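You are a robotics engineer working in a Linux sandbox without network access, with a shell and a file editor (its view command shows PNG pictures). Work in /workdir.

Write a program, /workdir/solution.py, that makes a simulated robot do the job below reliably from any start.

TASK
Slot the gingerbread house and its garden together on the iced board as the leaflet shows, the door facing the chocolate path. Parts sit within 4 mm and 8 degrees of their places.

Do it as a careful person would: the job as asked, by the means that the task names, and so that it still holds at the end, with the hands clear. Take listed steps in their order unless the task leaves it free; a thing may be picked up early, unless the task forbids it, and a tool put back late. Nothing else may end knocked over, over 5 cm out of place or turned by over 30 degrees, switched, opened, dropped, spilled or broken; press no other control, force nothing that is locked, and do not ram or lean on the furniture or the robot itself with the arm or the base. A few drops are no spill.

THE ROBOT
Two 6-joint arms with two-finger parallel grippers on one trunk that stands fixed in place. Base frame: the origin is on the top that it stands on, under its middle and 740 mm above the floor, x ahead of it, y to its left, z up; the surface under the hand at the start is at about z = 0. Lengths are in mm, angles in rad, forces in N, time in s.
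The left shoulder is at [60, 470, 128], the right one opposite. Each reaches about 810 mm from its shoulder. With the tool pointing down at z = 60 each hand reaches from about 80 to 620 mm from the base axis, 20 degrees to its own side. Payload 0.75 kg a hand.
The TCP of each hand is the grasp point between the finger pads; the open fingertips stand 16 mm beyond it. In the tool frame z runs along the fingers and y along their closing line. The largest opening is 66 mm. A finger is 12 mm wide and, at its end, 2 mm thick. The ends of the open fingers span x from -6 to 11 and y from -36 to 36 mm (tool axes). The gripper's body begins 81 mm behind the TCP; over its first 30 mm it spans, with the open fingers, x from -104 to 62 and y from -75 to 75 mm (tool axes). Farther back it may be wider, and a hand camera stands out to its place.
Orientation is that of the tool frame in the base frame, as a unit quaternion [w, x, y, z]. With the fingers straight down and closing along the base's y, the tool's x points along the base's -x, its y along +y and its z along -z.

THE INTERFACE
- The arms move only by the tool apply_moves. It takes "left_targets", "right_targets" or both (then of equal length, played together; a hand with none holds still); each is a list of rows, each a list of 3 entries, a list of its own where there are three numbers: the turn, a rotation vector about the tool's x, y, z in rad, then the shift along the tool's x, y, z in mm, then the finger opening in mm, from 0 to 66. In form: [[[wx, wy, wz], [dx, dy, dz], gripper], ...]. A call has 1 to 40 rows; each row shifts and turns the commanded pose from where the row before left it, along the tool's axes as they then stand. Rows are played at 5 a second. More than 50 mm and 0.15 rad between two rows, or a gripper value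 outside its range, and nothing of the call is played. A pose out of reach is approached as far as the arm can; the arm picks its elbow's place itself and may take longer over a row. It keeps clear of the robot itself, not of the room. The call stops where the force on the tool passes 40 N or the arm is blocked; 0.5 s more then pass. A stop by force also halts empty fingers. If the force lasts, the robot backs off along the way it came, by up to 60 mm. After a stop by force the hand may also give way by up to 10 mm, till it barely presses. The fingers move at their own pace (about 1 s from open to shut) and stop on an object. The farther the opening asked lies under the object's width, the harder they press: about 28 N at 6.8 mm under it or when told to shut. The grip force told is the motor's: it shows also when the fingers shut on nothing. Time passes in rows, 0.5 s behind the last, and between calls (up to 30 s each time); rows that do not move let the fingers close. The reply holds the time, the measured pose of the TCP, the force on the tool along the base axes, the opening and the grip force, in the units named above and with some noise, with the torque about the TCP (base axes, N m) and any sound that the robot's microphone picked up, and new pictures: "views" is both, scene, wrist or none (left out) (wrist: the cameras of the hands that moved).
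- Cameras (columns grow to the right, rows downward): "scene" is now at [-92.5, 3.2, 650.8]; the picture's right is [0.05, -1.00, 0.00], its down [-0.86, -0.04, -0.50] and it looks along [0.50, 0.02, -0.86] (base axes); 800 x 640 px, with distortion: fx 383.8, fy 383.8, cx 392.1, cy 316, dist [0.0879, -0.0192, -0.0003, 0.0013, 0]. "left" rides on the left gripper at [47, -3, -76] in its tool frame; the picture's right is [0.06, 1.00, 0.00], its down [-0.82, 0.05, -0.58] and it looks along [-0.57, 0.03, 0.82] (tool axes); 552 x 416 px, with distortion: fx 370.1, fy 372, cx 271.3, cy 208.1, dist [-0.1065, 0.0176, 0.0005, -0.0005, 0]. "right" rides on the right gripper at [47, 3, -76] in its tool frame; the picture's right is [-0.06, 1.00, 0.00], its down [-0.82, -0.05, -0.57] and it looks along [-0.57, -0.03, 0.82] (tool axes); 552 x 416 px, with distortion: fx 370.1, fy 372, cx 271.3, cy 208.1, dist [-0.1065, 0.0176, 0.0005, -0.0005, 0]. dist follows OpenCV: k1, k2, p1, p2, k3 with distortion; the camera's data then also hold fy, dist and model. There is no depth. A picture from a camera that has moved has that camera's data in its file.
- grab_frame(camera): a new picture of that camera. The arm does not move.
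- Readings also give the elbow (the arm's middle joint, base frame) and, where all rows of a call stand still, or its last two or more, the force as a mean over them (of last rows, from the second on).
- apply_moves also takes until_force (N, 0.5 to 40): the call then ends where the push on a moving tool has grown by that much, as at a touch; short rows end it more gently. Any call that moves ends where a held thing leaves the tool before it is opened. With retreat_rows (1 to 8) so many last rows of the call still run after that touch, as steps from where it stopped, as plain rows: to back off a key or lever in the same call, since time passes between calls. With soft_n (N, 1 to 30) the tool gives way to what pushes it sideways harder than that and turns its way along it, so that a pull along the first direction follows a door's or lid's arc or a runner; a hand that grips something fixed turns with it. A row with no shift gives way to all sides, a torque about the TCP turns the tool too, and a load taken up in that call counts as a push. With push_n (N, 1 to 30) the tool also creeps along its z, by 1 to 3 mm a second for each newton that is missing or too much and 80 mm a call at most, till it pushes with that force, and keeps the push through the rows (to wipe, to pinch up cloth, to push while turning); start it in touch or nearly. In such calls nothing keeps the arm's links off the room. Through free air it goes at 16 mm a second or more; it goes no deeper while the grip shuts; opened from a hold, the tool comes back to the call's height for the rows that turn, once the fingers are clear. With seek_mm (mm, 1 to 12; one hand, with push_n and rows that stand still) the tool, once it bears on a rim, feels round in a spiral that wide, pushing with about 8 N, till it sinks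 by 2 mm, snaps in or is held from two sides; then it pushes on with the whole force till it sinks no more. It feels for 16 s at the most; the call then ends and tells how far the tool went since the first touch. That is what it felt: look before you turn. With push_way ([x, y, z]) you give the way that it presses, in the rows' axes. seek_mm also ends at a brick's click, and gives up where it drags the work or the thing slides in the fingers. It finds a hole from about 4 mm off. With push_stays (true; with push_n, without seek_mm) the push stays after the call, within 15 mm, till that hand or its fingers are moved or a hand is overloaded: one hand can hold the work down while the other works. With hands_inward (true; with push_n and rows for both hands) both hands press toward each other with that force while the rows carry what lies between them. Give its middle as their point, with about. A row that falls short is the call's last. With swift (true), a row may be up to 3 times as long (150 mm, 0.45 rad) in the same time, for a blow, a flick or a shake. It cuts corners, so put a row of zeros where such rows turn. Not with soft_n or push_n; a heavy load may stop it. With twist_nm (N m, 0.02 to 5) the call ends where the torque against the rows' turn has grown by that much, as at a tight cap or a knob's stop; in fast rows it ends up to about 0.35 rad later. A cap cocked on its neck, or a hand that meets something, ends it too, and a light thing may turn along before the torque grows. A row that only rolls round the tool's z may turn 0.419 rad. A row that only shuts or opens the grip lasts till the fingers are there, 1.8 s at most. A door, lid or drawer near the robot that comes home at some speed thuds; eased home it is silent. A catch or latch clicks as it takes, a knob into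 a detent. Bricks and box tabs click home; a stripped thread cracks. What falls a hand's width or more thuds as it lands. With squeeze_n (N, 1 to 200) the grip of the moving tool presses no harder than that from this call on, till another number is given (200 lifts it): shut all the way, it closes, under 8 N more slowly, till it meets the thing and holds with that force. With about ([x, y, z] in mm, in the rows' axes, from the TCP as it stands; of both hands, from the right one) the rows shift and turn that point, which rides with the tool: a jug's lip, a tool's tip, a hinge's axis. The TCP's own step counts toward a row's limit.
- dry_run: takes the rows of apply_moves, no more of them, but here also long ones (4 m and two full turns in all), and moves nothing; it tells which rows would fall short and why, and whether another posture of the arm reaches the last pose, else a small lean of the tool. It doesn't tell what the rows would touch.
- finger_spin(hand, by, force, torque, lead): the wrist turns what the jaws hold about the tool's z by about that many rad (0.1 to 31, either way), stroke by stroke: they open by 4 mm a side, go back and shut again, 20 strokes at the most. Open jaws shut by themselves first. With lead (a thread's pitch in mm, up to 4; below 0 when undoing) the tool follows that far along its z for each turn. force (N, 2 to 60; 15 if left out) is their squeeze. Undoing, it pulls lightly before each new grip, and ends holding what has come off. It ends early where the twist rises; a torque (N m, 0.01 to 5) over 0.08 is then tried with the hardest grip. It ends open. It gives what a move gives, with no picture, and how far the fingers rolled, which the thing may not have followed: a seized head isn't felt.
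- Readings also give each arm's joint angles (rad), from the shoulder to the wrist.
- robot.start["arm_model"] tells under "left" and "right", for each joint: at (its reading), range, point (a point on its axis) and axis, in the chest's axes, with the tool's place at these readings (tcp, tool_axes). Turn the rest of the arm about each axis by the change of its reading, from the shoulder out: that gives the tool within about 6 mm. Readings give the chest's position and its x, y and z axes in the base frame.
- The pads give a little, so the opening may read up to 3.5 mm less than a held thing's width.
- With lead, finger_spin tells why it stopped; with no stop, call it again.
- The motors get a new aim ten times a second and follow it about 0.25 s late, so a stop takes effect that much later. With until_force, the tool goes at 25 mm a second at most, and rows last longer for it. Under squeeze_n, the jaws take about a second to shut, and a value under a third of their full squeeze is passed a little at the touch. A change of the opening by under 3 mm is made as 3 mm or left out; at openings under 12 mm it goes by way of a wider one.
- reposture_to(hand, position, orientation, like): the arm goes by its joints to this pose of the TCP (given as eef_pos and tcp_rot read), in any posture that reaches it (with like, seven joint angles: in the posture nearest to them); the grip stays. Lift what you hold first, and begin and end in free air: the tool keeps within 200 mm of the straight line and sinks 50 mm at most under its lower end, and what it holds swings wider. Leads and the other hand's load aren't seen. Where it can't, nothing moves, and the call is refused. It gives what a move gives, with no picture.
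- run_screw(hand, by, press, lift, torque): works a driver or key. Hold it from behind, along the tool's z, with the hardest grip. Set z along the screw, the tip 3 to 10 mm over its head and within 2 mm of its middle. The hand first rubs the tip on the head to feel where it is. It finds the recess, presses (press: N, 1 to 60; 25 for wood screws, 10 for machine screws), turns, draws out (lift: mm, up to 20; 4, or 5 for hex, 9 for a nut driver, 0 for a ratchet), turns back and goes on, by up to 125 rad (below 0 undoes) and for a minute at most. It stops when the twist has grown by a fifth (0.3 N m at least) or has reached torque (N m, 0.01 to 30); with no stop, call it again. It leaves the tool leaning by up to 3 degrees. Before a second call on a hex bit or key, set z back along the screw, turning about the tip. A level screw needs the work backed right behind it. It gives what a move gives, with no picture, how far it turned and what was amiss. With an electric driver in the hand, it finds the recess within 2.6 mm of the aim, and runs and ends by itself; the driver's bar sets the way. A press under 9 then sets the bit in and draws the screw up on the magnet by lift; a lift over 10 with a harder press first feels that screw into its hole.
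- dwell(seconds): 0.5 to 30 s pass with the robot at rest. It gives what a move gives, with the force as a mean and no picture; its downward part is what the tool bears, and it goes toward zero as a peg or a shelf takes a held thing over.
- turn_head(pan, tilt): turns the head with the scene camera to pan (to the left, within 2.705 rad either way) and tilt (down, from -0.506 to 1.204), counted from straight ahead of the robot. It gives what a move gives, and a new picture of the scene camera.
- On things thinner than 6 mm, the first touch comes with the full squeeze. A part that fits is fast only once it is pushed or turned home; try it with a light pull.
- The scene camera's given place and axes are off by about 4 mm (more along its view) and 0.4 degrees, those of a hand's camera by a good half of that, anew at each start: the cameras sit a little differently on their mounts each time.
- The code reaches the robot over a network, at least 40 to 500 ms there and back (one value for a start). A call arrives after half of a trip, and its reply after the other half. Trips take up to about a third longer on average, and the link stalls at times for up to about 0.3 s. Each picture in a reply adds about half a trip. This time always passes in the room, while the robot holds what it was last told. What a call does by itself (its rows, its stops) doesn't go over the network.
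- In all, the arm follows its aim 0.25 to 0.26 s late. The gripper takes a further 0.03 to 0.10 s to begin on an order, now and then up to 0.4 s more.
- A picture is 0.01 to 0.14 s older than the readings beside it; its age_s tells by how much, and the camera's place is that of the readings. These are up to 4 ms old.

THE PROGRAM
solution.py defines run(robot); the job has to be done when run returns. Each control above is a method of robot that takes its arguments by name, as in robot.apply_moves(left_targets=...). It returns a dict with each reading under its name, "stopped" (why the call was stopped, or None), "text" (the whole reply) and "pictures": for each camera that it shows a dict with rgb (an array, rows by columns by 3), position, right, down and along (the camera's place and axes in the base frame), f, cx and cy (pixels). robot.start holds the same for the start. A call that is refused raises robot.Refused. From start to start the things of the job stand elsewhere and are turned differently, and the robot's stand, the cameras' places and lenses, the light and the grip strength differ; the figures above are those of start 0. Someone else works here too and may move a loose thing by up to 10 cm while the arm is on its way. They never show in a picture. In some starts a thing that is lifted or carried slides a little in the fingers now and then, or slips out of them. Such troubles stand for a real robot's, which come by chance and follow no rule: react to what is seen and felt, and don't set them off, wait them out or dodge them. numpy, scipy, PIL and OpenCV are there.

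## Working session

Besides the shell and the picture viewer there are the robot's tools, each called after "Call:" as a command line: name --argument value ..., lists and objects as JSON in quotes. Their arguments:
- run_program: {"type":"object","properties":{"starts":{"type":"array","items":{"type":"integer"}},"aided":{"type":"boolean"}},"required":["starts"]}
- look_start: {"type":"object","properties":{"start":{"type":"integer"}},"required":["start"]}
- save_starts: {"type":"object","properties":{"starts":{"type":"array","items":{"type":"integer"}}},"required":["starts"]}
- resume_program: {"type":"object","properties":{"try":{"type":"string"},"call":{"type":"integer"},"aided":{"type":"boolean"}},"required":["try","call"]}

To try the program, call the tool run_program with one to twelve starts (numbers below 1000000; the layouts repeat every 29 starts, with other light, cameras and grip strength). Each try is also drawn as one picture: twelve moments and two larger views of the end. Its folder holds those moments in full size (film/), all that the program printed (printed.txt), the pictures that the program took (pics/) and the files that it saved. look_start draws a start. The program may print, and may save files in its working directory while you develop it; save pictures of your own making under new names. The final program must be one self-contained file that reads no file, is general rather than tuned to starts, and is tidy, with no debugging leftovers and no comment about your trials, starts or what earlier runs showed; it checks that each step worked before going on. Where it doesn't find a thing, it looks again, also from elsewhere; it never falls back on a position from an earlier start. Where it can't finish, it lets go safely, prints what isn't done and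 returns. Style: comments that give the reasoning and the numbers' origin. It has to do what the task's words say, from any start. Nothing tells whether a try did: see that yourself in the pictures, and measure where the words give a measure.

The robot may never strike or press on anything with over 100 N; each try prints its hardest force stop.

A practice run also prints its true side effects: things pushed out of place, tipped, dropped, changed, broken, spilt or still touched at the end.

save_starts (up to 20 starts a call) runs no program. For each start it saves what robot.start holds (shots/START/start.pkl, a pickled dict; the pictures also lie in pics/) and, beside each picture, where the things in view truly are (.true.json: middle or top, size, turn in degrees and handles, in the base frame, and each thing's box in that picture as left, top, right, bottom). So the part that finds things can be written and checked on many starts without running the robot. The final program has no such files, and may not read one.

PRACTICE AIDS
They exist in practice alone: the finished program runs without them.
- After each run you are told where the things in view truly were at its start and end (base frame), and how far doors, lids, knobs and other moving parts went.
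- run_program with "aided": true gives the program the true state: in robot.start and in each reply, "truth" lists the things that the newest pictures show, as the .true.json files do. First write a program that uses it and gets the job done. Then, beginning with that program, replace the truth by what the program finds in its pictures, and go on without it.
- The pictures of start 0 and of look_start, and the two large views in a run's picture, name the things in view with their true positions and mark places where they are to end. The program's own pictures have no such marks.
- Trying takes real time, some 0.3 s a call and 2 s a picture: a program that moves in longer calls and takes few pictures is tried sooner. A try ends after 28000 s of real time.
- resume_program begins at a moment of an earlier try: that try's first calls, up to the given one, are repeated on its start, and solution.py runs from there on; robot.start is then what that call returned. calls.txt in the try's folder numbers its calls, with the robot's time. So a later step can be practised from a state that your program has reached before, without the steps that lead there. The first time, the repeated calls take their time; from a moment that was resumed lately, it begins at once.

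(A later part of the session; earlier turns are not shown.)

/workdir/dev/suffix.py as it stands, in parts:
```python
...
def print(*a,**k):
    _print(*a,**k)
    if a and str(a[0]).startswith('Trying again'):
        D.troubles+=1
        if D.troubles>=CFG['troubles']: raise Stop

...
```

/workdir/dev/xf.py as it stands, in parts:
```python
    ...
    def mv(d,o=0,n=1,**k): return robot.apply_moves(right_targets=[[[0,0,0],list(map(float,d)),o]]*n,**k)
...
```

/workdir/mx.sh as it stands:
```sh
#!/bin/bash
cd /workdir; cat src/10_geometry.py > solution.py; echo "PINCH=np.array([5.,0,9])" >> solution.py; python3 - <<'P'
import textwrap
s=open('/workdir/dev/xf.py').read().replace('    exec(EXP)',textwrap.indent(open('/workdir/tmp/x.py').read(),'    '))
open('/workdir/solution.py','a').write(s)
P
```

```bash
cd /workdir && cat src/80_job.py && cat dev/xf.py
```

```text
# --------------------------------------------------------------------------- building

IN_HAND = (3, 1.5, 3), (3, 5, 3)        # mm and degrees by which a part may have moved in the fingers
HOPS = [(0, 0), (0, 0), (0, 1.5), (0, -1.5), (1.5, 0), (-1.5, 0)]     # mm aside for each try at a slot


class Builder(Team):
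    """Takes parts and slots them in."""

    def stand_off(self, arm, tool, least, opening, solids):
        """How far back along its axis the hand begins or ends a straight run to tool:
        least mm, or up to 42 more where that is farther from other things."""
        backs = least + np.arange(0, 43, 6)
        q = solve_joints(arm.side, tool @ shift(np.outer(-backs, Z)))
        gap = np.where(joint_room(q) > 0, clearance(arm.side, q, opening, solids), -FAR)
        passable = np.minimum.accumulate(gap) >= min(gap[0], 6) - 1
        return backs[np.argmax(np.minimum(gap, 22) * passable - 99 * ~passable)]

    def opening_for(self, arm, part, grip):
        """As wide as the neighbours allow, so that the fingers pass the part with room to spare."""
        q = solve_joints(arm.side, part.T @ grip["T"] @ shift(np.outer([0, -0.5, -1], grip["back"] * Z)))
        solids = self.obstacles(arm, part)
        options = np.minimum(grip["width"] + SPARE + np.array([0, 3, 6, 10]), 66)
        gap = np.array([clearance(arm.side, q, opening, solids).min() for opening in options])
        return options[np.argmax(np.minimum(gap, (options - grip["width"]) / 2) + options / 100)]

    def take(self, arm, part, grip):
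        """Looks at a resting part from close by, grips it and lifts it."""
        room, tool = self.room, part.T @ grip["T"]
        self.make_way(arm, solve_joints(arm.side, np.array([tool, shift(lift_of(part)) @ tool])))
        opening = self.opening_for(arm, part, grip)
        back = self.stand_off(arm, tool, grip["back"], opening, self.obstacles(arm))
        self.go(arm, solve_joints(arm.side, tool @ shift(-back * Z)), opening)
        views = [self.look(arm)]
        if part.parent in (room.rack, room.tray):
            room.refit(views, part.parent)
        if not self.pinpoint(views, part, shift(part.middle()), (2.5, 2.5, 1), 2.5):
            room.lose(part)
            raise Trouble(f"the {part.name} is not where it was")
        # Beside a flat part the fingertips go right down to the ground.
        tool = shift(-1.5 * part.kind.lies(part.T) * Z) @ part.T @ grip["T"]
        way, lift, arm.grip = tool[:3, 2], lift_of(part), grip
        arm.settle(tool @ shift(-back * Z), PINCH, way)
        if arm.slide(tool, PINCH, way, 10, grip["back"] - 8) < 4:
            arm.set_opening(0)
        if not grip["width"] - 4.5 < arm.gap < grip["width"] + 3:
            arm.set_opening(opening)
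            self.back_off(arm)
            raise Trouble(f"the fingers missed the {part.name}")
        room.pick(part, arm)
        if arm.slide(shift(lift) @ arm.T, PINCH, unit(lift), 7) > 6:
            self.let_go(arm)
            raise Trouble(f"the {part.name} does not come free")

    def let_go(self, arm):
        part, arm.load = arm.load, None
        self.room.note(part)
        grip = arm.grip.copy()
        grip["T"] = inverse(part.T) @ arm.T
        arm.set_opening(self.opening_for(arm, part, grip))
        self.back_off(arm)

    def back_off(self, arm):
        """Draws the open fingers straight back from a part."""
        back = self.stand_off(arm, arm.T, arm.grip["back"], arm.opening, self.obstacles(arm))
        arm.slide(arm.T @ shift(-back * Z), PINCH, -arm.T[:3, 2], 10)
        arm.grip = None

    def measure(self, views, part, place, frame, shifts, turns):
        """Finds the part and those it sits on, all relative to the board as the same pictures show it."""
        room, anchors = self.room, [anchor.part for anchor, _ in place.anchors]
        for view in views:
            self.register(view)
        doubts = [camera_doubt(view) for view in views] + [Doubt(a, shift(a.middle()), 0.7, 0.7) for a in anchors]
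        if anchors:
            fit(views, [room.board] + anchors, room.things(), doubts)
        seen = self.pinpoint(views, part, frame, shifts, turns)
        if seen:
            fit(views, [part, room.board] + anchors, room.things(), doubts + [Doubt(part, frame, shifts, turns)])
        return seen

    def watch(self, arm, part, place, count, keep_clear, shifts, turns):
        """Measures a part at its place by this hand's picture and count of the other hand's, or more if need be."""
        landmarks = [self.room.board] + [anchor.part for anchor, _ in place.anchors]
        frame = arm.T @ shift(PINCH) if arm.load else shift(part.middle())
        views = [self.look(arm)]
        for more in (count, 1, 1):
            views = self.observe(self.other(arm), part, more, landmarks, views, keep_clear)
            if self.measure(views, part, place, frame, shifts, turns):
                return
        raise Trouble(f"the {part.name} is not seen where it should be")

    def insert(self, arm, place):
        """Holds the part over its place, has the other hand look at it from two sides, and lowers it."""
        room, part = self.room, arm.load
        goal = place.goal(room.board)
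        costs = place_costs(arm.side, part.kind, goal, place, arm.held_by(), solids_of(room.things(part)), 0.06)
        if np.isinf(costs).all():
            raise Trouble(f"the {part.name} cannot be put there by this grip")
        part.T = part.T @ part.kind.turns[costs.argmin()]
        up, top = place.up(goal), place.depth + HOVER

        def tool_at(height):
            return shift(height * up) @ place.goal(room.board) @ inverse(part.local)

        def point():
            return apply(part.local, place.point)

        def rise_to(height):
            arm.slide(shift((height + arm.miss(tool_at(0), point()) @ up) * up) @ arm.T, point(), up, 7)

        course = solve_joints(arm.side, np.array([tool_at(top), tool_at(0), tool_at(0) @ shift(-(arm.grip["back"] + 30) * Z)]))
        self.make_way(arm, course)
        self.go(arm, course[0])
        sweep = [solid for q in course[1:] for solid in arm_solids(arm.side, q, arm.gap + 17)] + part.solids(goal)
        self.watch(arm, part, place, 2, sweep, *IN_HAND)
        arm.settle(tool_at(top - 6), point(), up)
        try:
            for attempt, hop in enumerate(HOPS):
                arm.slide(shift(goal[:3, :2] @ hop * (not place.flat)) @ tool_at(0), point(), -up, 5, place.entry)
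                self.watch(arm, part, place, 1, sweep, 1.5, 3)
                miss = arm.miss(tool_at(0), point())
                if miss @ -up < 2 and norm(miss) < 4:
                    break
                # Once it has entered, it may only have slid in the fingers.
                if attempt or miss @ -up > place.entry - 4:
                    rise_to(place.entry + 8)
                    self.watch(arm, part, place, 2, sweep, 1.5, 3)
            else:
                raise Trouble(f"the {part.name} does not go in")
        except Trouble:
            rise_to(top)
            raise
        self.let_go(arm)
        if not self.measure([self.look(arm), self.look(self.other(arm))], part, place, shift(part.middle()), 1.5, 2):
            room.lose(part)
            raise Trouble(f"the {part.name} did not stay where it was put")
        room.note(part)

    def find_in_hand(self, arm):
        """Seeks the held part however it may have swung about the pinch, and tells if it was seen."""
        part, pinch = arm.load, arm.T @ shift(PINCH)
        views = self.observe(self.other(arm), Part(part.name, part.T), 2, views=[self.look(arm)], distances=(200, 260))
        moves = shift(grid(np.arange(-12, 13, 4), [0], np.arange(-12, 25, 4)))[:, None] @ spin(Y, np.arange(0, 360, 6))
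        rolls = spin(Z, np.arange(0, 180, 30) if part.name == "lollipop" else [0])
        poses = ((pinch @ moves @ inverse(pinch) @ part.T).reshape(-1, 1, 4, 4) @ rolls).reshape(-1, 4, 4)
        before = part.T
        seen = hunt(views, part, self.room.things(part), poses, 2.5, 5, np.inf) > 0.5
        part.T = part.T if seen else before
        return seen

    def lay_down(self, arm):
        """Lowers whatever the hand holds till it touches open table, and lets go."""
        solids = self.obstacles(arm)
        spots = grid(np.arange(110, 540, 25), np.arange(-360, 361, 30), [30])
        free = gaps(spots[:, None], 50, solids + FURNITURE[1:] + SHOULDER_ZONES)
        tools = pose(rot(Z, np.arange(4) * np.pi / 2) @ np.diag([-1., 1, -1]), spots[:, None] + 110 * Z)
        high, low = (solve_joints(arm.side, shift(-down * Z) @ tools).reshape(-1, 6) for down in (0, 120))
        cost = norm((high - arm.q) * LEVER) / 50 - np.repeat(free, 4)
        best = np.argmin(np.where(np.minimum(joint_room(high), joint_room(low)) > 0.05, cost, np.inf))
        self.go(arm, high[best])
        arm.slide(forward(arm.side, low[best]), PINCH, -Z, 5)
        self.room.lose(arm.load)
        arm.load = arm.grip = None
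        arm.set_opening(66)
        arm.travel([arm.q, high[best]])

    def shove_tray(self, part):
        """Frees a part that is wedged beside the tray: the shut fingertips push the tray 30 mm away from it.
        That is done once each way at most, so the tray stays within the 50 mm that the task allows."""
        tray, box = self.room.tray, self.room.tray.shape.solids[0][0]
        beside = (apply(inverse(tray.T), part.middle()) - box.middle)[:2]
        axis = np.argmax(np.abs(beside) - box.half[:2])
        if axis in self.shoved or not -10 < abs(beside[axis]) - box.half[axis] < 40:
            return False
        arm, way, along = self.arms[1], -np.sign(beside[axis]) * tray.T[:3, axis], tray.T[:3, 1 - axis]
        # The tips go 7 mm below the tray's top, 8 mm from its edge; the nearer its middle, the less it turns.
        offset, lean, roll = grid(np.arange(-90, 91, 10), [0, 10, 20], [0, 180]).T
        edge = apply(tray.T, box.middle) - (box.half[axis] + 8) * way + 2 * Z
        frames = pose(axes_from(-Z - np.outer(np.tan(lean * DEG), way), along), edge + np.outer(offset, along))
        tools = frames @ spin(Z, roll) @ shift(-FINGER_TIP.mean(0))
        starts, solids = tools @ shift(-50 * Z), solids_of(self.room.things())
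        q = solve_joints(arm.side, np.array([starts, tools, shift(34 * way) @ tools]))
        gap = np.minimum(clearance(arm.side, q[0], 0, solids), clearance(arm.side, q[1], 0, solids))
        merit = np.where((joint_room(q) > 0.05).all(0) & (gap > 0), np.minimum(gap, 4) - np.abs(offset) / 40, -np.inf)
        if np.isinf(merit).all():
            return False
        best = merit.argmax()
        self.go(arm, q[0, best], 0)
        down = tools[best, :3, 2]
        arm.settle(starts[best], PINCH, down)
        if arm.slide(tools[best], PINCH, down, 8, 18) < 3:
            self.shoved.add(axis)
            pushed = 30 - arm.slide(shift(34 * way) @ arm.T, PINCH, way, 6)
            part.ride(None)
            tray.T = shift(pushed * way) @ tray.T
            arm.slide(shift(-4 * way) @ arm.T, PINCH, -way, 4)
        arm.slide(arm.T @ shift(-60 * Z), PINCH, -down, 10)
        self.room.lose(part)
        return True

    def carry(self, place, parts, aside=False):
        """Takes the handiest of these parts one leg along its route to the place."""
        held = [arm.load for arm in self.arms if arm.load]
        routes = [(find_route(self.room, part, place, aside), part) for part in held or parts]
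        route, part = min(routes, key=lambda option: option[0].cost, default=(NO_ROUTE, None))
        if route is NO_ROUTE:
            if held:
                self.lay_down(part.holder())
            elif not any(self.shove_tray(part) for part in parts if part.kind.lies(part.T)):
                raise Trouble(f"no {place.name} can be brought to its place")
            return self.survey()
        arm = self.arms[route.side == "right"]
        if not held:
            self.take(arm, part, route.grip)
        self.insert(arm, route.target)

    def recover(self):
        """Gets the hands out of wherever they stopped and looks at everything anew."""
        for arm in self.arms:
            if arm.load:
                arm.rest(5)
                if arm.gap < arm.grip["width"] / 2:
                    self.room.lose(arm.load)
                    arm.load = None
            if arm.grip is not None and not arm.load:
                arm.set_opening(min(max(arm.opening, arm.grip["width"] + SPARE), 66))
                self.back_off(arm)
        self.find_fittings()
        for arm in self.arms:
            if arm.load and not self.find_in_hand(arm):
                self.lay_down(arm)
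        self.survey()

    def persist(self, finished, step):
        """Repeats a step till its aim is reached or it has gone wrong four times, and ends with empty hands."""
        troubles, upset = 0, False
        for _ in range(12):
            try:
                if upset or self.misplaced(self.overview()):
                    self.recover()
                upset = False
                if troubles >= 4:
                    for arm in self.arms:
                        if arm.load:
                            self.lay_down(arm)
                    return
                if not finished():
                    step()
                if finished():
                    return
            except Trouble as trouble:
                print(f"Trying again: {trouble}.")
                troubles, upset = troubles + 1, True

    def clear_board(self):
        """Lollipops that have fallen on or beside the board are laid aside while a hand can still get at them."""
        room = self.room
        place = next(place for place in room.places if place.name == "lollipop")

        def strays():
            return [part for part in room.parts if part.name == place.name and part.known and room.in_the_way(part)]

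        for count in reversed(range(len(strays()))):
            self.persist(lambda: len(strays()) <= count, lambda: self.carry(place, strays(), aside=True))

    def fill(self, place):
        room = self.room
        earlier = room.places[:room.places.index(place)]

        def spares():
            return [part for part in room.parts if part.name == place.name and part.known and part.place not in earlier]

        self.persist(lambda: place.done(room.board) or not place.ready(),
                     lambda: self.carry(place, [place.part] if place.part else spares()))

    def build(self):
        """Goes through the leaflet, and again for what could not be done or has come undone."""
        room = self.room
        self.begin()
        self.survey()
        room.put_in_order()
        self.clear_board()
        for _ in range(3):
            for place in room.places:
                if not place.done(room.board):
                    self.fill(place)
            self.recover()
            if all(place.done(room.board) for place in room.places):
                return


def run(robot):
    Builder(robot).build()

def run(robot):
    np.set_printoptions(suppress=True,precision=1,linewidth=200)
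    T0=read_tool(robot.start,'right')
    def show(tag,r):
        bad='heard' in r['text']
        print(tag,r['t'],apply(inverse(T0)@read_tool(r,'right'),PINCH)-PINCH,'gap',r['right_finger_gap'],'F',r['right_finger_force'],'f',T0[:3,:3].T@r['right_ft_force'],r['stopped'] or '','CRASH'*bad)
        return bad
    def mv(d,o=0,n=1,**k): return robot.apply_moves(right_targets=[[[0,0,0],list(map(float,d)),o]]*n,**k)
    show('start',robot.start)
    exec(EXP)
```

```bash
cd /workdir && for r in 032 033 034 035 036 037; do echo "== $r"; grep -v '^$' runs/${r}*/printed.txt | cut -c1-420 | head -24; done
```

```text
== 032
start 576.6 [-0. -0. -0.] gap 7.0 F 20.4 f [-0.9 -2.2 -0.2]  
hold 577.5 [-0.   0.  -0.1] gap 7.0 F 21.0 f [-0.3 -2.7  0. ]  
hold 578.3 [-0.  -0.1 -0.1] gap 7.0 F 20.8 f [-0.4 -2.4 -0. ]  
hold 579.2 [-0.  -0.1 -0.2] gap 7.0 F 21.0 f [-0.9 -2.1  0.2]  
push 0.5 580.0 [-0.  -0.2 -0.2] gap 7.0 F 21.1 f [-0.3 -2.3 -0.8]  
push 1.0 580.9 [ 0.  -0.4 -0.2] gap 7.0 F 20.9 f [-1.  -4.3 -0.1]  
push 1.5 581.8 [ 0.  -0.5 -0.2] gap 7.0 F 21.7 f [-2.  -6.1 -0.4]  
push 2.0 582.6 [ 0.  -0.4 -0.1] gap 7.0 F 20.6 f [-2.4 -5.5  0.9]  
push 2.5 583.5 [ 0.1 -0.2  0.1] gap 7.0 F 21.2 f [-3.2 -9.5 -2.5]  
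push 3.0 584.4 [ 0.  -0.2  0.1] gap 7.0 F 21.1 f [-3.3 -7.9 -1.4]  
push 3.5 585.2 [ 0.1 -0.   0.1] gap 7.0 F 20.5 f [-2.1 -9.7 -1. ]  
push 4.0 586.1 [0.1 0.2 0.1] gap 7.0 F 20.5 f [ -3.6 -10.2  -0.8]  
push 4.5 587.0 [0.1 0.4 0.1] gap 7.0 F 21.0 f [-3.  -9.8 -1. ]  
push 5.0 587.8 [0.1 0.4 0.1] gap 7.0 F 20.4 f [ -3.5 -10.2  -0.3]  
push 5.5 588.9 [0.5 1.8 1. ] gap 0.0 F 0.0 f [ 1.8  1.8 -0.3] stopped in row 1 (right hand): the held thing left the tool; the commanded pose is now the measured one CRASH
== 033
start 574.5 [0. 0. 0.] gap 26.4 F 0.1 f [-1.3 -4.3 -1. ]  
sq 6 to 6.5: 7.0/21.0  7.0/20.8  7.0/21.0  open 22.0
sq 6 to 6: 7.0/19.5  7.0/19.3  7.0/19.1  open 22.0
sq 6 to 5: 7.0/18.9  7.0/19.2  7.0/19.0  open 22.0
sq 3 to 6: 7.0/18.9  7.0/18.8  7.0/18.9  open 22.0
sq 3 to 5: 7.0/19.2  7.0/19.2  7.0/18.9  open 22.0
sq 3 to 3: 7.0/19.1  7.0/19.1  7.0/18.9  open 22.0
sq 4 to 0: 7.0/19.0  7.0/19.3  7.0/19.0  open 22.0
sq 3 to 0: 7.0/19.4  7.0/18.9  7.0/19.1  open 22.0
sq 6 to 0: 7.0/18.8  7.0/19.0  7.0/18.5  open 22.0
sq 2 to 0: 7.0/18.7  7.0/18.9  7.0/19.3  open 22.0
sq 6 to 4: 7.0/19.1  7.0/19.0  7.0/19.9  open 22.0
sq 6 to 0: 7.4/9.6  7.4/8.8  7.4/9.1  open 22.4
== 034
start 574.5 [0. 0. 0.] gap 26.4 F 0.1 f [-1.3 -4.3 -1. ]  
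sq 6 to 11: 11.6/0.0  11.6/0.0  11.6/0.1  
sq 6 to 10: 11.6/0.1  14.6/0.0  11.2/0.1  
sq 6 to 9: 10.0/0.0  10.0/0.1  10.0/0.0  
sq 6 to 8.5: 10.4/0.0  10.4/0.1  10.2/0.1  
sq 6 to 8: 8.4/0.0  8.4/0.1  8.4/0.0  
sq 6 to 7.5: 7.8/2.0  7.8/1.9  7.8/2.4  
sq 6 to 7: 11.0/0.1  7.6/4.6  7.6/4.6  
from 12 11.6 sq 6 to 0: 7.0/20.4  7.0/20.9  
from 13 13.0 sq 6 to 0: 7.0/19.6  7.0/19.6  
from 14 14.0 sq 6 to 0: 7.6/4.2  7.6/4.5  
from 15 14.6 sq 6 to 0: 7.0/21.0  7.0/20.4  
from 16 16.0 sq 6 to 0: 7.0/19.4  7.0/19.8  
from 17 17.2 sq 6 to 0: 7.4/9.1  7.4/9.5  
from 18 18.4 sq 6 to 0: 7.0/20.5  7.0/20.4  
from 20 20.0 sq 6 to 0: 7.6/4.5  7.6/4.7  
from 24 23.6 sq 6 to 0: 0.0/0.1 CRASH 0.0/0.0  
from 30 30.0 sq 6 to 0: 0.0/0.1  0.0/0.1  
== 035
start 574.5 [0. 0. 0.] gap 26.4 F 0.1 f [-1.3 -4.3 -1. ]  
sq 200 to 7.5: 7.8/3.1  7.8/2.8  7.8/3.0  
sq 200 to 7: 11.0/0.0  7.0/20.9  7.8/2.1  
sq 200 to 7: 7.6/7.8  6.0/0.1 CRASH 6.0/0.0  
sq 200 to 7: 6.0/0.0  6.0/0.1  6.0/0.0  
sq 200 to 6.8: 6.0/0.0  6.0/0.0  6.0/0.0  
sq 200 to 6.6: 6.0/0.0  6.0/0.1  6.0/0.1  
sq 200 to 6.4: 6.0/0.0  6.0/0.1  6.0/0.0  
sq 200 to 6.2: 6.0/0.1  6.0/0.1  6.0/0.0  
sq 200 to 6: 6.0/0.2  6.0/0.0  6.0/0.1  
sq 200 to 6: 6.0/0.1  6.0/0.1  6.0/0.0  
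sq 200 to 5.5: 6.0/0.1  6.0/0.0  6.0/0.1  
sq 6 to 7: 7.8/0.1  7.8/0.0  7.8/0.1  
sq 6 to 7: 8.0/0.0  8.0/0.0  8.0/0.0  
sq 6 to 7: 6.2/0.1  6.2/0.2  6.2/0.1  
sq 6 to 6.8: 8.4/0.0  8.4/0.0  8.4/0.0  
sq 6 to 6.6: 7.2/0.0  7.2/0.1  7.2/0.0  
sq 12 to 7: 8.6/0.1  8.6/0.1  8.6/0.0  
sq 12 to 6.5: 6.4/0.0  6.4/0.2  6.4/0.2  
sq 12 to 6: 6.0/0.1  6.0/0.1  6.0/0.0  
sq 200 to 5: 4.2/0.1  4.2/0.0  4.2/0.0  
== 036
start 574.5 [0. 0. 0.] gap 26.4 F 0.1 f [-1.3 -4.3 -1. ]  
sq 10: 7.0/20.8 7.0/20.3 | 7.0/19.5 7.0/19.4 | 7.4/8.1 7.4/8.5 | 7.2/15.2 7.2/15.9 | 0.0/0.0 CRASH
== 037
start 491.9 [ 0. -0.  0.] gap 46.2 F 0.1 f [ -7.    2.3 -11.8]  
sq 6: 28.4/4.8 28.4/5.0 | 28.4/4.9 28.4/4.8 | 28.4/4.9 28.4/5.1 | 28.4/4.8 28.4/5.4 | 28.6/4.2 28.6/4.2 | 28.4/5.1 28.4/5.2 | 28.8/3.8 28.8/3.6 | 
sq 3: 28.8/3.4 28.8/4.1 | 28.8/3.3 28.8/3.3 | 29.0/2.4 29.0/2.6 | 28.4/3.8 28.4/3.6 | 28.8/3.1 28.8/3.1 | 28.8/3.9 28.8/2.8 | 28.8/3.8 28.8/3.5 | 
sq 10: 27.8/8.1 27.8/8.1 | 27.8/8.2 27.8/7.7 | 27.8/8.8 27.8/8.0 | 27.6/8.4 27.6/8.3 | 27.6/8.7 27.6/8.5 | 27.6/7.6 27.6/8.6 | 27.6/8.9 27.6/8.1 | 
sq 15: 27.2/13.7 27.2/13.6 | 27.2/13.1 27.2/13.4 | 27.0/13.0 27.0/13.4 | 27.0/13.8 27.0/13.2 | 27.0/13.3 27.0/13.4 | 27.0/13.6 27.0/13.6 | 27.0/13.2 27.0/13.7 | 
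sq 6: to 29 29.4/1.1 29.4/0.6 | to 28 28.6/3.7 28.6/3.7 | to 27 28.4/4.7 28.4/4.8 | to 26 28.4/4.9 28.4/4.6 | to 25 28.4/4.9 28.4/4.2 | to 24 28.4/4.3 28.4/4.1 | to 22 28.4/4.9 28.4/4.7 | 
sq 200: to 29 29.2/1.6 29.2/1.1 | to 28 26.4/22.9 26.4/21.9 | to 27 28.0/5.3 28.0/5.2 | to 26 27.8/7.0 27.8/7.3 | to 25 27.2/9.5 27.2/9.5 | to 24 27.2/12.1 27.2/11.8 | to 22 26.8/17.0 26.8/17.4 | 
air sq 6: 20.8>14:14.8,14.8(1.1s) 19.8>10:10.8,10.8(1.1s) 19.8>8:8.0,8.0(1.8s) 19.8>7:7.2,7.2(2.2s) 20.4>6:6.6,6.6(1.5s) 19.6>4:4.4,4.4(2.2s) 
21.4>14:14.4,14.4(1.1s) 21.4>10:11.4,10.6(2.0s) 20.6>8:9.0,9.0(2.0s) 21.0>7:8.0,8.0(1.5s) 20.8>6:5.8,5.8(1.7s) 20.8>4:5.6,5.6(1.7s) 
21.6>14:12.8,12.8(1.3s) 21.8>10:11.8,11.2(2.0s) 22.0>8:13.0,10.0(1.7s) 22.0>7:8.0,8.0(1.6s) 22.0>6:6.8,6.8(2.1s) 21.8>4:3.2,3.2(1.6s) 
23.2>14:13.2,13.2(1.8s) 23.2>10:14.4,14.4(1.6s) 22.8>8:9.6,9.6(2.2s) 22.6>7:6.4,6.4(2.0s) 23.4>6:6.8,6.8(1.9s) 22.8>4:5.6,5.6(1.7s) 
29.6>14:13.6,13.6(2.2s) 29.6>10:14.4,10.8(2.1s) 29.8>8:7.6,7.6(1.9s) 29.6>7:6.8,6.8(2.6s) 29.8>6:5.8,5.8(2.2s) 29.8>4:5.6,5.6(2.2s) 
air sq 200: 19.6>14:13.6,13.6(1.0s) 19.6>10:9.0,9.0(1.1s) 20.0>8:8.0,8.0(1.0s) 20.0>7:6.2,6.2(1.1s) 20.4>6:6.6,6.6(1.1s) 19.6>4:3.2,3.2(1.1s) 
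21.2>14:14.0,14.0(1.1s) 21.2>10:10.0,10.0(1.0s) 21.2>8:8.2,8.2(1.0s) 21.2>7:6.4,6.4(1.0s) 20.4>6:7.0,7.0(1.0s) 21.0>4:4.0,4.0(1.0s) 
22.0>14:14.0,14.0(1.1s) 22.0>10:10.0,10.0(1.0s) 22.0>8:8.0,8.0(1.0s) 21.8>7:8.0,8.0(1.0s) 21.8>6:5.6,5.6(1.0s) 21.6>4:3.6,3.6(1.3s) 
23.6>14:14.4,14.4(1.1s) 23.6>10:10.4,10.4(1.1s) 23.6>8:8.8,8.8(1.2s) 22.8>7:8.0,8.0(1.1s) 22.8>6:5.6,5.6(1.1s) 22.6>4:3.4,3.4(1.1s) 
30.4>14:14.4,14.4(1.1s) 30.4>10:10.4,10.4(1.3s) 30.4>8:8.8,8.8(1.3s) 29.8>7:7.6,7.6(1.3s) 29.6>6:5.2,5.2(1.2s) 30.4>4:4.8,4.8(1.2s) 
```

```bash
cd /workdir && cat > tmp/x.py <<'E'
def go(o,sq,ns=(7,1,1)):
    for n in ns:
        t=getattr(go,'t',0)
        r=mv((0,0,0),o,n,squeeze_n=sq);print('%.1f/%.1f(%.1f)'%(r['right_finger_gap'],r['right_finger_force'],r['t']-t),'CRASH'*('heard' in r['text']),end='');go.t=r['t']
        if 'heard' in r['text']: raise SystemExit
    print(end='| ')
try:
  for o in (5.5,5,6,4.5,5.5,5,6,4.5,5.5,5,6,4.5):
    print('to',o,end=': ')
    for w in (20,26):
        go(w,200,(4,));go(o,200)
    print()
except SystemExit: pass
E
./mx.sh
```

```text
(no output)
```

Call:
resume_program --try "031_start0" --call 272 --aided true

```text
start 0: the program ran to its end; ended at 589 s after 10 calls; force stops 0; side effects: gb fence broken; picture: runs/038_start0/film.png
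truly, at the start (base frame, mm): iced house board middle [325.0, 35.0, 13.0], turned -90.0 degrees; gingerbread side wall middle [299.0, 388.0, 54.0], turned -80.0 degrees; door gable middle [348.0, 396.0, 67.0], turned -80.0 degrees; gingerbread roof panel middle [265.0, -364.0, 32.0], turned 7.0 degrees; biscuit tree middle [418.0, 286.0, 56.0], turned -80.0 degrees; biscuit fence middle [399.0, -218.0, 33.0], turned -83.0 degrees; lollipop middle [267.0, -155.0, 5.0], turned 137.0 degrees; gingerbread side wall middle [250.0, 379.0, 54.0], turned -80.0 degrees; window gable middle [398.0, 405.0, 67.0], turned -80.0 degrees; gingerbread roof panel middle [384.0, -349.0, 32.0], turned 7.0 degrees; biscuit tree middle [369.0, 278.0, 56.0], turned -80.0 degrees; biscuit fence middle [349.0, -224.0, 33.0], turned -83.0 degrees; lollipop middle [390.0, -118.0, 31.0], turned 138.0 degrees; gingerbread chimney middle [295.0, -227.0, 41.0], turned -94.0 degrees; gingerbread man middle [319.0, 269.0, 54.0], turned -80.0 degrees; biscuit snowman middle [270.0, 261.0, 54.0], turned -80.0 degrees
truly, at the end (base frame, mm): iced house board middle [325.0, 35.0, 13.0], turned -90.0 degrees; gingerbread side wall middle [299.0, 388.0, 54.0], turned -80.0 degrees; door gable middle [348.0, 396.0, 67.0], turned -80.0 degrees; gingerbread roof panel middle [265.0, -364.0, 32.0], turned 7.0 degrees; biscuit tree middle [418.0, 286.0, 56.0], turned -80.0 degrees; biscuit fence middle [-14650.0, 4050.0, -60715.0], turned -83.0 degrees; lollipop middle [250.0, 2.0, 51.0], turned -91.0 degrees; gingerbread side wall middle [250.0, 379.0, 54.0], turned -80.0 degrees; window gable middle [398.0, 405.0, 67.0], turned -80.0 degrees; gingerbread roof panel middle [384.0, -349.0, 32.0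], turned 7.0 degrees; biscuit tree middle [369.0, 278.0, 56.0], turned -80.0 degrees; biscuit fence middle [349.0, -224.0, 33.0], turned -83.0 degrees; lollipop middle [250.0, 71.0, 51.0], turned -89.0 degrees; gingerbread chimney middle [295.0, -227.0, 41.0], turned -94.0 degrees; gingerbread man middle [319.0, 269.0, 54.0], turned -80.0 degrees; biscuit snowman middle [270.0, 261.0, 54.0], turned -80.0 degrees
start 574.5 [0. 0. 0.] gap 26.4 F 0.1 f [-1.3 -4.3 -1. ]  
to 5.5: 20.4/0.0(576.0) | 7.6/7.5(2.2) 7.6/7.1(0.9) 7.6/7.6(0.9) | 26.4/0.1(1.6) | 7.6/6.6(2.5) 7.6/7.1(0.9) 7.6/7.0(0.8) | 
to 5: 19.6/0.1(1.7) | 6.0/0.1(1.4) CRASH
```

```bash
cd /workdir && cat > tmp/x.py <<'E'
def go(o,sq=200,ns=(4,)):
    for n in ns:
        t=getattr(go,'t',0)
        r=mv((0,0,0),o,n,squeeze_n=sq);print('%.1f/%.1f'%(r['right_finger_gap'],r['right_finger_force']),'CRASH'*('heard' in r['text']),end='');go.t=r['t']
        if 'heard' in r['text']: raise SystemExit
try:
  for seq in ((14,9,5.5),(14,9.5,5.5),(14,10,5.5),(12,5.5),(13,5.5),(14,9,5),(14,9,4.5),(14,9,4)):
    print(seq,end=': ')
    for k in range(6):
        mv((0,0,0),22+k*.5,4)
        for o in seq: go(o)
        print(end='| ')
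    print()
except SystemExit: pass
E
./mx.sh
```

```text
(no output)
```

Call:
resume_program --try "031_start0" --call 272

```text
start 0: the program ran to its end; ended at 581 s after 4 calls; force stops 0; side effects: gb fence broken; picture: runs/039_start0/film.png
truly, at the start (base frame, mm): iced house board middle [325.0, 35.0, 13.0], turned -90.0 degrees; gingerbread side wall middle [299.0, 388.0, 54.0], turned -80.0 degrees; door gable middle [348.0, 396.0, 67.0], turned -80.0 degrees; gingerbread roof panel middle [265.0, -364.0, 32.0], turned 7.0 degrees; biscuit tree middle [418.0, 286.0, 56.0], turned -80.0 degrees; biscuit fence middle [399.0, -218.0, 33.0], turned -83.0 degrees; lollipop middle [267.0, -155.0, 5.0], turned 137.0 degrees; gingerbread side wall middle [250.0, 379.0, 54.0], turned -80.0 degrees; window gable middle [398.0, 405.0, 67.0], turned -80.0 degrees; gingerbread roof panel middle [384.0, -349.0, 32.0], turned 7.0 degrees; biscuit tree middle [369.0, 278.0, 56.0], turned -80.0 degrees; biscuit fence middle [349.0, -224.0, 33.0], turned -83.0 degrees; lollipop middle [390.0, -118.0, 31.0], turned 138.0 degrees; gingerbread chimney middle [295.0, -227.0, 41.0], turned -94.0 degrees; gingerbread man middle [319.0, 269.0, 54.0], turned -80.0 degrees; biscuit snowman middle [270.0, 261.0, 54.0], turned -80.0 degrees
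truly, at the end (base frame, mm): iced house board middle [325.0, 35.0, 13.0], turned -90.0 degrees; gingerbread side wall middle [299.0, 388.0, 54.0], turned -80.0 degrees; door gable middle [348.0, 396.0, 67.0], turned -80.0 degrees; gingerbread roof panel middle [265.0, -364.0, 32.0], turned 7.0 degrees; biscuit tree middle [418.0, 286.0, 56.0], turned -80.0 degrees; biscuit fence middle [-14651.0, 4050.0, -60715.0], turned -83.0 degrees; lollipop middle [250.0, 2.0, 51.0], turned -91.0 degrees; gingerbread side wall middle [250.0, 379.0, 54.0], turned -80.0 degrees; window gable middle [398.0, 405.0, 67.0], turned -80.0 degrees; gingerbread roof panel middle [384.0, -349.0, 32.0], turned 7.0 degrees; biscuit tree middle [369.0, 278.0, 56.0], turned -80.0 degrees; biscuit fence middle [349.0, -224.0, 33.0], turned -83.0 degrees; lollipop middle [250.0, 71.0, 51.0], turned -89.0 degrees; gingerbread chimney middle [295.0, -227.0, 41.0], turned -94.0 degrees; gingerbread man middle [319.0, 269.0, 54.0], turned -80.0 degrees; biscuit snowman middle [270.0, 261.0, 54.0], turned -80.0 degrees
start 574.5 [0. 0. 0.] gap 26.4 F 0.1 f [-1.3 -4.3 -1. ]  
(14, 9, 5.5): 14.4/0.0 8.8/0.0 5.8/0.1 CRASH
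```

```bash
cd /workdir && ls runs | tr '\n' ' '; grep -h -E 'shut|TAKE' runs/023*/printed.txt | cut -c1-150; echo; grep -h -E 'shut|TAKE|!!' runs/031*/printed.txt | cut -c1-200; sed -n 1,310p src/20_shapes.py | grep -n -E 'Kind\(|def |^[A-Z_]+ ?=' | cut -c1-220
```

```text
002_start1 004_start21 005_start21 006_start21 007_start13 007_start21 008_start21 009_start21 010_start21 011_start21 012_start15 012_start21 012_start7 013_start21 014_start21 015_start21 016_start21 017_start21 018_start21 019_start21 020_start21 021_start21 022_start21 023_start21 024_start21 025_start21 026_start21 027_start21 028_start21 029_start21 030_start21 031_start0 032_start0 033_start0 034_start0 035_start0 036_start0 037_start0 038_start0 039_start0  249  473  167s  TAKE left door gable [ 0.  0. 98.] w8 z[-0.4  0.  -0.9] b36
 264  494  173s   shut left 7.1
 314  560  219s  TAKE right roof panel [50.  0. 20.] w20 z[ 0.7 -0.4 -0.5] b30
 329  585  227s   shut right 18.7
 381  653  270s  TAKE right roof panel [50.  0. 17.] w20 z[ 0.  0. -1.] b30
 394  670  276s   shut right 19.0
 446  739  332s  TAKE left tree [ 0.  0. 76.] w8 z[ 0.4 -0.  -0.9] b36
 466  763  341s   shut left 7.5
 507  819  386s  TAKE left tree [ 0.  0. 76.] w8 z[ 0.7 -0.  -0.7] b30
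 520  835  393s   shut left 7.8
 531  860  408s  TAKE right tree [ 0.  0. 11.] w8 z[-0.  0.  1.] b30
 550  890  428s   shut right 8.8
 565  926  452s  TAKE left tree [ 0.  0. 76.] w8 z[ 1.  -0.  -0.3] b30
 601 1052  537s  TAKE left tree [ 0.  0. 76.] w8 z[ 1.  -0.  -0.3] b30
 610 1086  557s  TAKE left tree [ 0.  0. 76.] w8 z[ 1.  -0.  -0.3] b30
 618 1118  574s  TAKE left tree [ 0.  0. 76.] w8 z[ 1.  -0.  -0.3] b30
 627 1152  593s  TAKE left tree [ 0.  0. 76.] w8 z[-0.  0. -1.] b42
 635 1184  609s  TAKE left tree [ 0.  0. 76.] w8 z[-0.  0. -1.] b42
 643 1216  627s  TAKE left tree [ 0.  0. 76.] w8 z[-0.  0. -1.] b42
 651 1247  643s  TAKE left tree [ 0.  0. 76.] w8 z[-0.  0. -1.] b42
 660 1280  661s  TAKE left tree [ 0.  0. 76.] w8 z[-0.1  0.  -1. ] b42
 668 1313  677s  TAKE left tree [ 0.  0. 76.] w8 z[-0.1  0.  -1. ] b42
 686 1336  689s   shut left 0.0
 701 1372  708s  TAKE left tree [ 0.  0. 76.] w8 z[-0.1  0.  -1. ] b42
 709 1406  728s  TAKE left tree [ 0.  0. 76.] w8 z[-0.1  0.  -1. ] b42
 718 1441  748s  TAKE left tree [ 0.  0. 76.] w8 z[ 0.4 -0.  -0.9] b36
 726 1472  766s  TAKE left tree [ 0.  0. 76.] w8 z[ 0.4 -0.  -0.9] b36
 734 1503  784s  TAKE left tree [ 0.  0. 76.] w8 z[ 0.4 -0.  -0.9] b36
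 742 1534  802s  TAKE left tree [ 0.  0. 76.] w8 z[ 0.4 -0.  -0.9] b36
 751 1567  823s  TAKE left tree [ 0.  0. 76.] w8 z[ 0.3 -0.  -1. ] b42
 759 1598  842s  TAKE left tree [ 0.  0. 76.] w8 z[ 0.3 -0.  -1. ] b42
 767 1630  861s  TAKE left tree [ 0.  0. 76.] w8 z[ 0.3 -0.  -1. ] b42
 775 1661  879s  TAKE left tree [ 0.  0. 76.] w8 z[ 0.3 -0.  -1. ] b42
 784 1694  898s  TAKE left tree [ 0.  0. 76.] w8 z[-0.  0. -1.] b42
 792 1727  917s  TAKE left tree [ 0.  0. 76.] w8 z[-0.  0. -1.] b42
 800 1759  936s  TAKE left tree [ 0.  0. 76.] w8 z[-0.  0. -1.] b42
 808 1792  955s  TAKE left tree [ 0.  0. 76.] w8 z[-0.  0. -1.] b42
 817 1826  974s  TAKE left tree [ 0.  0. 76.] w8 z[ 0.4 -0.  -0.9] b36
 825 1861  991s  TAKE left tree [ 0.  0. 76.] w8 z[ 0.4 -0.  -0.9] b36
 833 1896 1010s  TAKE left tree [ 0.  0. 76.] w8 z[ 0.4 -0.  -0.9] b36
 841 1931 1028s  TAKE left tree [ 0.  0. 76.] w8 z[ 0.4 -0.  -0.9] b36

  62  211  159s  TAKE right lollipop [ 0.  5. 33.] w6 z[-0.  -1.  -0.3] b18
  73  260  173s   shut right 5.6
 102  297  208s  TAKE right lollipop [ 0.  4. 33.] w6 z[-0. -1.  0.] b18
 114  334  219s   shut right 6.0
 150  381  248s  TAKE left lollipop [ 0.  6. 58.] w30 z[-0.  -0.9 -0.5] b24
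 165  408  257s   shut left 28.0
 203  469  294s  TAKE right lollipop [ 0.  6. 58.] w30 z[-0.2 -0.9 -0.5] b24
 217  494  304s   shut right 28.4
 255  552  336s  TAKE right fence [ 0.  0. 33.] w8 z[-0.3  0.  -1. ] b42
 273  577  344s   shut right 7.0
 274  578  344s    !! right stopped in row 1 (right hand): the held thing left the tool; the commanded pose is now the measured one ['heard: crash'] [0.5, -0.3, 0.0]
 316  690  393s  TAKE right fence [ 0.  0. 33.] w8 z[-0.3  0.  -1. ] b42
 332  710  400s   shut right 7.2
10:MARK = np.dtype([("point", float, 3), ("along", float, 3), ("face", float, 3), ("back", float, 3),
12:MARK_SPACING = 4.0
15:def rectangle(x0, x1, z0, z1):
19:def arc(x, z, radius, first, last, count):
24:def circle(x, z, radius, count=20):
28:def mirrored(*pieces):
34:def closed(outline):
38:def along_path(path, y):
53:    def __init__(self, outlines):
61:    def distance(self, points):
69:    def __init__(self, low, high, front=None, side=None):
74:    def distance(self, points):
81:    def hides(self, points, eye, margin):
97:    def __init__(self, frame=np.eye(4)):
101:    def mark(self, point, along, face, back, colour, least=0.0, radius=0.0):
107:    def rim(self, point, face, side, colour):
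112:    def block(self, low, high, front=None, side=None):
118:    def plate(self, outline, y0=-4.0, y1=4.0, colour=BROWN, holes=()):
140:    def paint(self, path, colour, depths=(-4.0, 4.0)):
147:    def icing(self, path, radius=1.2, depths=(-4.4, 4.4), colour=WHITE):
153:    def middle(self):
157:def joined(things, T):
166:def moved_marks(marks, T):
178:SLOPE = 36.0                # degrees of the roof
179:APEX = 117.0                # height of a gable
180:FLAT = spin(X, -90)         # lays a drawing down, so that its z becomes y and its -y is up
183:def wall_shape():
191:def gable_shape(door):
192:    def under_apex(down, out):
207:def roof_shape():
219:def chimney_shape():
228:def tree_shape():
235:def snowman_shape():
244:def man_shape():
253:def lollipop_shape():
266:def fence_shape():
278:def board_shape():
291:def stand_shape(x0, x1, y0, y1):
301:def leaflet_shape():
```

```bash
cd /workdir && sed -n 176,310p src/20_shapes.py; cat src/25_hand.py
```

```text
# middle of its foot; except for the roof panel, each looks the same from both sides.

SLOPE = 36.0                # degrees of the roof
APEX = 117.0                # height of a gable
FLAT = spin(X, -90)         # lays a drawing down, so that its z becomes y and its -y is up


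def wall_shape():
    shape = Shape().plate(mirrored([(62, 0), (62, 92), (47.3, 92), (45.2, 84), (45.2, 48.5), (35.2, 48.5),
                                    (35.2, 84), (32.7, 92)]))
    x = np.arange(-31, 31.1, 1)
    shape.icing(np.column_stack([x, 21 + 3 * np.cos(2 * np.pi * x / 15.5)]))
    return shape.paint(closed(rectangle(-17.2, 17.2, 34.8, 67.2)), WHITE, (-4.4, 4.4))


def gable_shape(door):
    def under_apex(down, out):
        c, s = np.cos(SLOPE * DEG), np.sin(SLOPE * DEG)
        return np.column_stack([down * c + out * s, APEX - down * s + out * c])

    peg = under_apex(30.9 + np.array([8, 8, 4.5, -4.5, -8, -8]), np.array([0, 10, 16, 16, 10, 0]))
    side = [(37.7, 0), (40.4, 8), (40.4, 38), (49.6, 38), (49.6, 8), (52.3, 0), (65, 0), (65, 69.8), *peg, (0, APEX)]
    if door:
        shape = Shape().plate(mirrored(arc(0, 33.5, 15, 90, 0, 5), [(15, 0)], side))
        shape.icing(np.vstack([[(19, 12)], arc(0, 34, 19, 0, 180, 13), [(-19, 12)]]))
    else:
        shape = Shape().plate(mirrored(side), holes=[circle(0, 50, 15.5, 6)])
        shape.icing(closed(circle(0, 50, 20)))
    return shape


def roof_shape():
    """Its origin is under the middle of the ridge edge; x runs down the slope and z out of it."""
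    shape = Shape(FLAT).plate(rectangle(0, 92, -70, 70), -8, 0,
                              holes=[rectangle(21, 39.3, y - 4.9, y + 4.9) for y in (-40, 40)])
    shape.plate(circle(50, 0, 10), -21, -8, RED).plate(circle(50, 0, 7.6), -28, -26, RED)
    y = np.arange(-66.6, 66.7, 1.11)
    for cusp, crest, phase in ((7, 17.5, 0), (48.5, 58.3, 11.1), (63, 73.3, 0), (78.3, 88.3, 11.1)):
        row = np.column_stack([cusp + (crest - cusp) * np.abs(np.sin(np.pi * (y - phase) / 22.2)), y])
        shape.icing(row, depths=[-8.4])
    return shape.icing([(1.8, -68), (1.8, 68)], 2.0, [-8.4])


def chimney_shape():
    shape = Shape().plate(mirrored([(0, 10.5), (15.2, 0), (19, 0), (19, 41.5)]), -14, 14)
    for z in (15.7, 25.7, 35.7):
        shape.icing([(-17, z), (17, z)], 1.0, (-14.2, 14.2))
    shape.frame = FLAT
    shape.plate(rectangle(-19, 19, -14, 14), -46, -41.5, WHITE)
    return shape.paint(closed(rectangle(-11, 11, -7, 7))[::-1], WHITE, [-46])


def tree_shape():
    tiers = [(25, 20.3), (12.7, 44.3), (20, 44.3), (9, 66.3), (14.3, 66.3), (0, 95)]
    shape = Shape().plate(mirrored([(12, 0), (12, 20.3)], tiers))
    shape.paint(closed(mirrored([(23.4, 21.3), (11.1, 45.3), (18.4, 45.3), (7.4, 67.3), (12.7, 67.3), (0, 92.8)])), GREEN)
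    return shape.icing([(-14.7, 31.7), (0, 27.7), (14.7, 31.7)]).icing([(-10.7, 54.7), (0, 50.7), (10.7, 54.7)])


def snowman_shape():
    shape = Shape().plate(mirrored([(12, 0)], arc(0, 34, 20.8, -54.8, 58, 10), arc(0, 62, 14.8, -30, 42, 6),
                                   [(15, 72), (15, 76.7), (9, 76.7), (9, 91)]))
    for radius, z, first, last in ((19.8, 34, -90, 50), (13.8, 62, -35, 45)):
        shape.paint(arc(0, z, radius, first, last, 12), WHITE)
        shape.paint(arc(0, z, radius, 180 - last, 180 - first, 12), WHITE)
    return shape.paint(closed(rectangle(-12.5, 12.5, 49.7, 53.3)), RED)


def man_shape():
    shape = Shape().plate(mirrored([(12, 0), (12, 12.3), (21.8, 12.3), (21.8, 20), (20, 22), (12.3, 41), (12.3, 52.3)],
                                   arc(21, 58.7, 6.3, -90, 90, 5), [(6, 65)], arc(0, 79.2, 12.3, -60, 90, 9)),
                          holes=[np.array([(-6, 20.5), (6, 20.5), (0, 30.5)])])
    for sense in (-1, 1):
        shape.icing(np.multiply([(5.5, 24.7), (10.5, 28.7), (13, 25), (18, 30)], (sense, 1)), 1.0)
    return shape


def lollipop_shape():
    """The disc is bevelled down to the white swirl on its faces."""
    shape = Shape().plate(circle(0, 58, 15, 28), -3.2, 3.2, RED)
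    for y, arm in itertools.product((-4.6, 4.6), (58, 178, 298)):
        swirl = [arc(0, 58, r, arm - 30 * (r - 8), 0, 1)[0] for r in np.arange(6, 12.1, 0.5)]
        shape.icing(np.multiply(swirl, (-np.sign(y), 1)), 0.8, [y])
    shape.block((-13, -4.5, 45), (13, 4.5, 71), [circle(0, 58, 13)]).block((-3.25, -3.25, 0), (3.25, 3.25, 44))
    shape.skin = np.vstack([shape.skin, grid([-2.3, 2.3], [-2.3, 2.3], np.arange(7, 43, 7))])
    round_foot = rot(Z, np.arange(16) * np.pi / 8) @ X
    shape.rim(3.25 * round_foot, -Z, round_foot, EITHER)
    return shape.icing([(0, 0), (0, 42)], 3.25, [0], EITHER)


def fence_shape():
    tips = [(x, 42 if step % 2 else 50) for step, x in enumerate(np.arange(0, 37, 7.2))][::-1]
    shape = Shape().plate(mirrored([(26, 0), (26, 12.3), (36, 12.3)], tips))
    for x in np.arange(-2, 3) * 14.4:
        shape.paint(closed(mirrored([(4.9, 14.5), (4.9, 42), (0, 47.3)]) + (x, 0)), WHITE)
    return shape


# The board's origin is on the table under its middle; the chocolate path runs toward -y.
BOARD_TOP, SLOT_DEPTH = 26.0, 12.0


def board_shape():
    shape = Shape().block((-150, -120, 0), (150, 120, BOARD_TOP))
    shape.frame = FLAT
    for sense in (-1, 1):
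        for x, y, width, length in ((45, 35, 12.6, 129), (116, 60, 29, 12.5), (112, -45, 29, 12.5), (98, -100, 57, 12.6)):
            mouth = rectangle(-width / 2, width / 2, -length / 2, length / 2) + (sense * x, y)
            shape.paint(closed(mouth)[::-1], WHITE, [-BOARD_TOP])
        shape.paint(closed(circle(sense * 36, -75, 5.7))[::-1], WHITE, [-BOARD_TOP])
    for x, y in ((0, -26), (2, -46), (-2, -66), (2, -86), (0, -105)):
        shape.paint(closed(circle(x, y, 6.9))[::-1], WHITE, [-BOARD_TOP - 0.5])
    return shape


def stand_shape(x0, x1, y0, y1):
    """The rack or the tray: an 18 mm wooden slab, a little lighter than the shaded table round it."""
    shape = Shape().block((x0, y0, 0), (x1, y1, 18))
    shape.frame = FLAT
    corners = closed(rectangle(x0, x1, y0, y1))
    for a, b in zip(corners, corners[1:]):
        shape.paint([a + 12 * unit(b - a), b - 12 * unit(b - a)], WHITE, [-18])
    return shape


def leaflet_shape():
    """An A3 tent card that leans back by 30 degrees, with its title and its plan view printed dark."""
    shape = Shape().block((-210, 0, 0), (210, 297, 257), side=[np.array([(0, 0), (297, 0), (148.5, 257)])])
    shape.frame = spin(X, -30)
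    shape.paint(closed(rectangle(-210, 210, 0, 297)), WHITE, [-0.1])
    for patch in ((-197, 103, 274, 294), (81, 167, 11, 80), (101, 147, 35, 75)):
        shape.paint(closed(rectangle(*patch))[::-1], WHITE, [-0.1])
    return shape


# --------------------------------------------------------------------------- the robot's body
# Rows of z, x from, x to, y from, y to in the tool's axes, from the task's figures and from
# pictures that each hand took of the other. A finger's y counts from its inner face.

FINGER = [(16, 0, 10.5, 0, 2), (0, -6, 14, 0, 8.7), (-48, -30, 30, 0, 28), (-81, -30, 30, 0, 28)]
PALM = [[(-76, -30, 30, -75, 75), (-105, -30, 30, -75, 75)],        # the fingers' rail
        [(-77, 44, 62, -22, 22), (-100, 30, 66, -22, 22)],          # the camera
        [(-95, -100, -30, -22, 22), (-142, -118, -30, -22, 22)],    # the block opposite
        [(-105, -42, 30, -35, 35), (-165, -42, 30, -35, 35)]]       # the motor
PINCH = np.array([5.0, 0, 9])       # the fingers' faces meet at a slight angle, so they hold near their tips
FINGER_TIP = np.array([(0, 0, 16), (10.5, 0, 16)])
LINK_RADIUS = 48.0


def loft(rows):
    """The solid for such rows, and balls (x, y, z, radius) on its skin: fine at the fingertips, coarser behind."""
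    z, x0, x1, y0, y1 = np.array(rows, float)[::-1].T
    front, side = (np.column_stack([np.r_[b, a[::-1]], np.r_[z, z[::-1]]]) for a, b in ((x0, x1), (y0, y1)))
    solid = Solid((x0.min(), y0.min(), z[0]), (x1.max(), y1.max(), z[-1]), [front], [side])
    balls, height = [], z[-1]
    while True:
        spacing = min(3.5 + 0.12 * (16 - height), 16)
        a, b, c, d = (np.interp(height, z, v) for v in (x0, x1, y0, y1))
        layer = grid(np.linspace(a, b, round((b - a) / spacing + 0.4) + 1),
                     np.linspace(c, d, round((d - c) / spacing + 0.4) + 1), [height], [0.4 * (spacing - 3.5)])
        rim = np.isin(layer[:, 0], (a, b)) | np.isin(layer[:, 1], (c, d))
        balls.append(layer[rim | (height == z[-1])])
        if height == z[0]:
            return solid, np.vstack(balls)
        height = max(height - spacing, z[0])


FINGER_SOLID, FINGER_BALLS = loft(FINGER)
PALM_SOLIDS, PALM_BALLS = zip(*map(loft, PALM))
# The palm is known less well than the fingers, so its balls are 4 mm fatter.
HAND_BALLS = np.vstack([FINGER_BALLS, FINGER_BALLS * (1, -1, 1, 1), np.vstack(PALM_BALLS) + (0, 0, 0, 4)])
HAND_SLIDE = np.outer(np.repeat([0.5, -0.5, 0], [len(FINGER_BALLS)] * 2 + [sum(map(len, PALM_BALLS))]), Y)
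LINK_SOLIDS = [Solid((-40, -45, -30), (100, 45, 340)), Solid((-42, -45, -35), (42, 45, 335)),
               Solid((-42, -45, -35), (42, 45, 50))]
LINK_BALLS = [np.linspace(UPPER_ARM / 2, UPPER_ARM, 4), np.linspace(0 * Z, FOREARM * Z, 8)[1:], np.array([35 * Z])]


def hand_solids(tool, opening):
    fingers = [(FINGER_SOLID, tool @ np.diag([1., sense, 1, 1]) @ shift(opening / 2 * Y)) for sense in (1, -1)]
    return fingers + [(solid, tool) for solid in PALM_SOLIDS]


def hand_at(T, opening):
    """The middles of the hand's balls for each of these tool poses and openings."""
    return (HAND_BALLS[:, :3] + np.multiply.outer(opening, HAND_SLIDE)) @ np.swapaxes(T[:, :3, :3], 1, 2) + T[:, None, :3, 3]


def arm_solids(side, q, opening):
    *frames, tool = links(side, q)
    return list(zip(LINK_SOLIDS, frames)) + hand_solids(tool, opening)
```

```bash
cd /workdir && for f in runs/0{0,1,2}*/printed.txt; do n=$(grep -c -E 'shut|crash' $f); [ $n -gt 0 ] && { echo -n "$(basename $(dirname $f)): "; grep -h -E 'shut|crash|TAKE' $f | awk '/TAKE/{n=$6" "$7;next} /shut/{printf "[%s %s@%s %s] ", n,$5,$1,$6; next} {printf "CRASH@%s ", $1}' | cut -c1-500; echo; }; done; ls runs/031_start0/pics | awk -F_ '$1>=268 && $1<=276' | tr '\n' ' '; sed -n 268,276p runs/031_start0/calls.txt | cut -c1-200
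```

```text
011_start21: CRASH@SQ 

020_start21: [wall [ left@94 7.1] [wall [ left@102 7.1] [wall [ left@103 7.1] [wall [ left@183 7.1] [wall [ left@184 7.1] [wall [ left@190 7.1] [wall [ left@191 7.1] [wall [ left@232 7.1] [wall [ left@241 7.1] [wall [ left@242 7.1] 

022_start21: [wall [ left@91 7.1] [wall [ left@99 7.1] [wall [ left@100 7.1] [wall [ left@143 7.1] [wall [ left@152 7.1] [wall [ left@153 7.1] [window gable left@199 7.5] [window gable left@206 7.5] [window gable left@207 7.5] [door gable left@264 7.1] [door gable left@271 7.1] [door gable left@272 7.1] [door gable left@302 7.1] 

023_start21: [door gable left@264 7.1] [roof panel right@329 18.7] [roof panel right@394 19.0] [tree [ left@466 7.5] [tree [ left@520 7.8] CRASH@550 [tree [ right@550 8.8] [tree [ left@686 0.0] 

025_start21: CRASH@('right', 

276_right.json 276_right.png 268 571.1 s apply_moves
269 571.9 s apply_moves
270 572.8 s apply_moves
271 573.7 s apply_moves
272 574.5 s apply_moves
273 576.6 s apply_moves
274 578.1 s apply_moves
275 579.0 s reposture_to
276 580.6 s apply_moves
```

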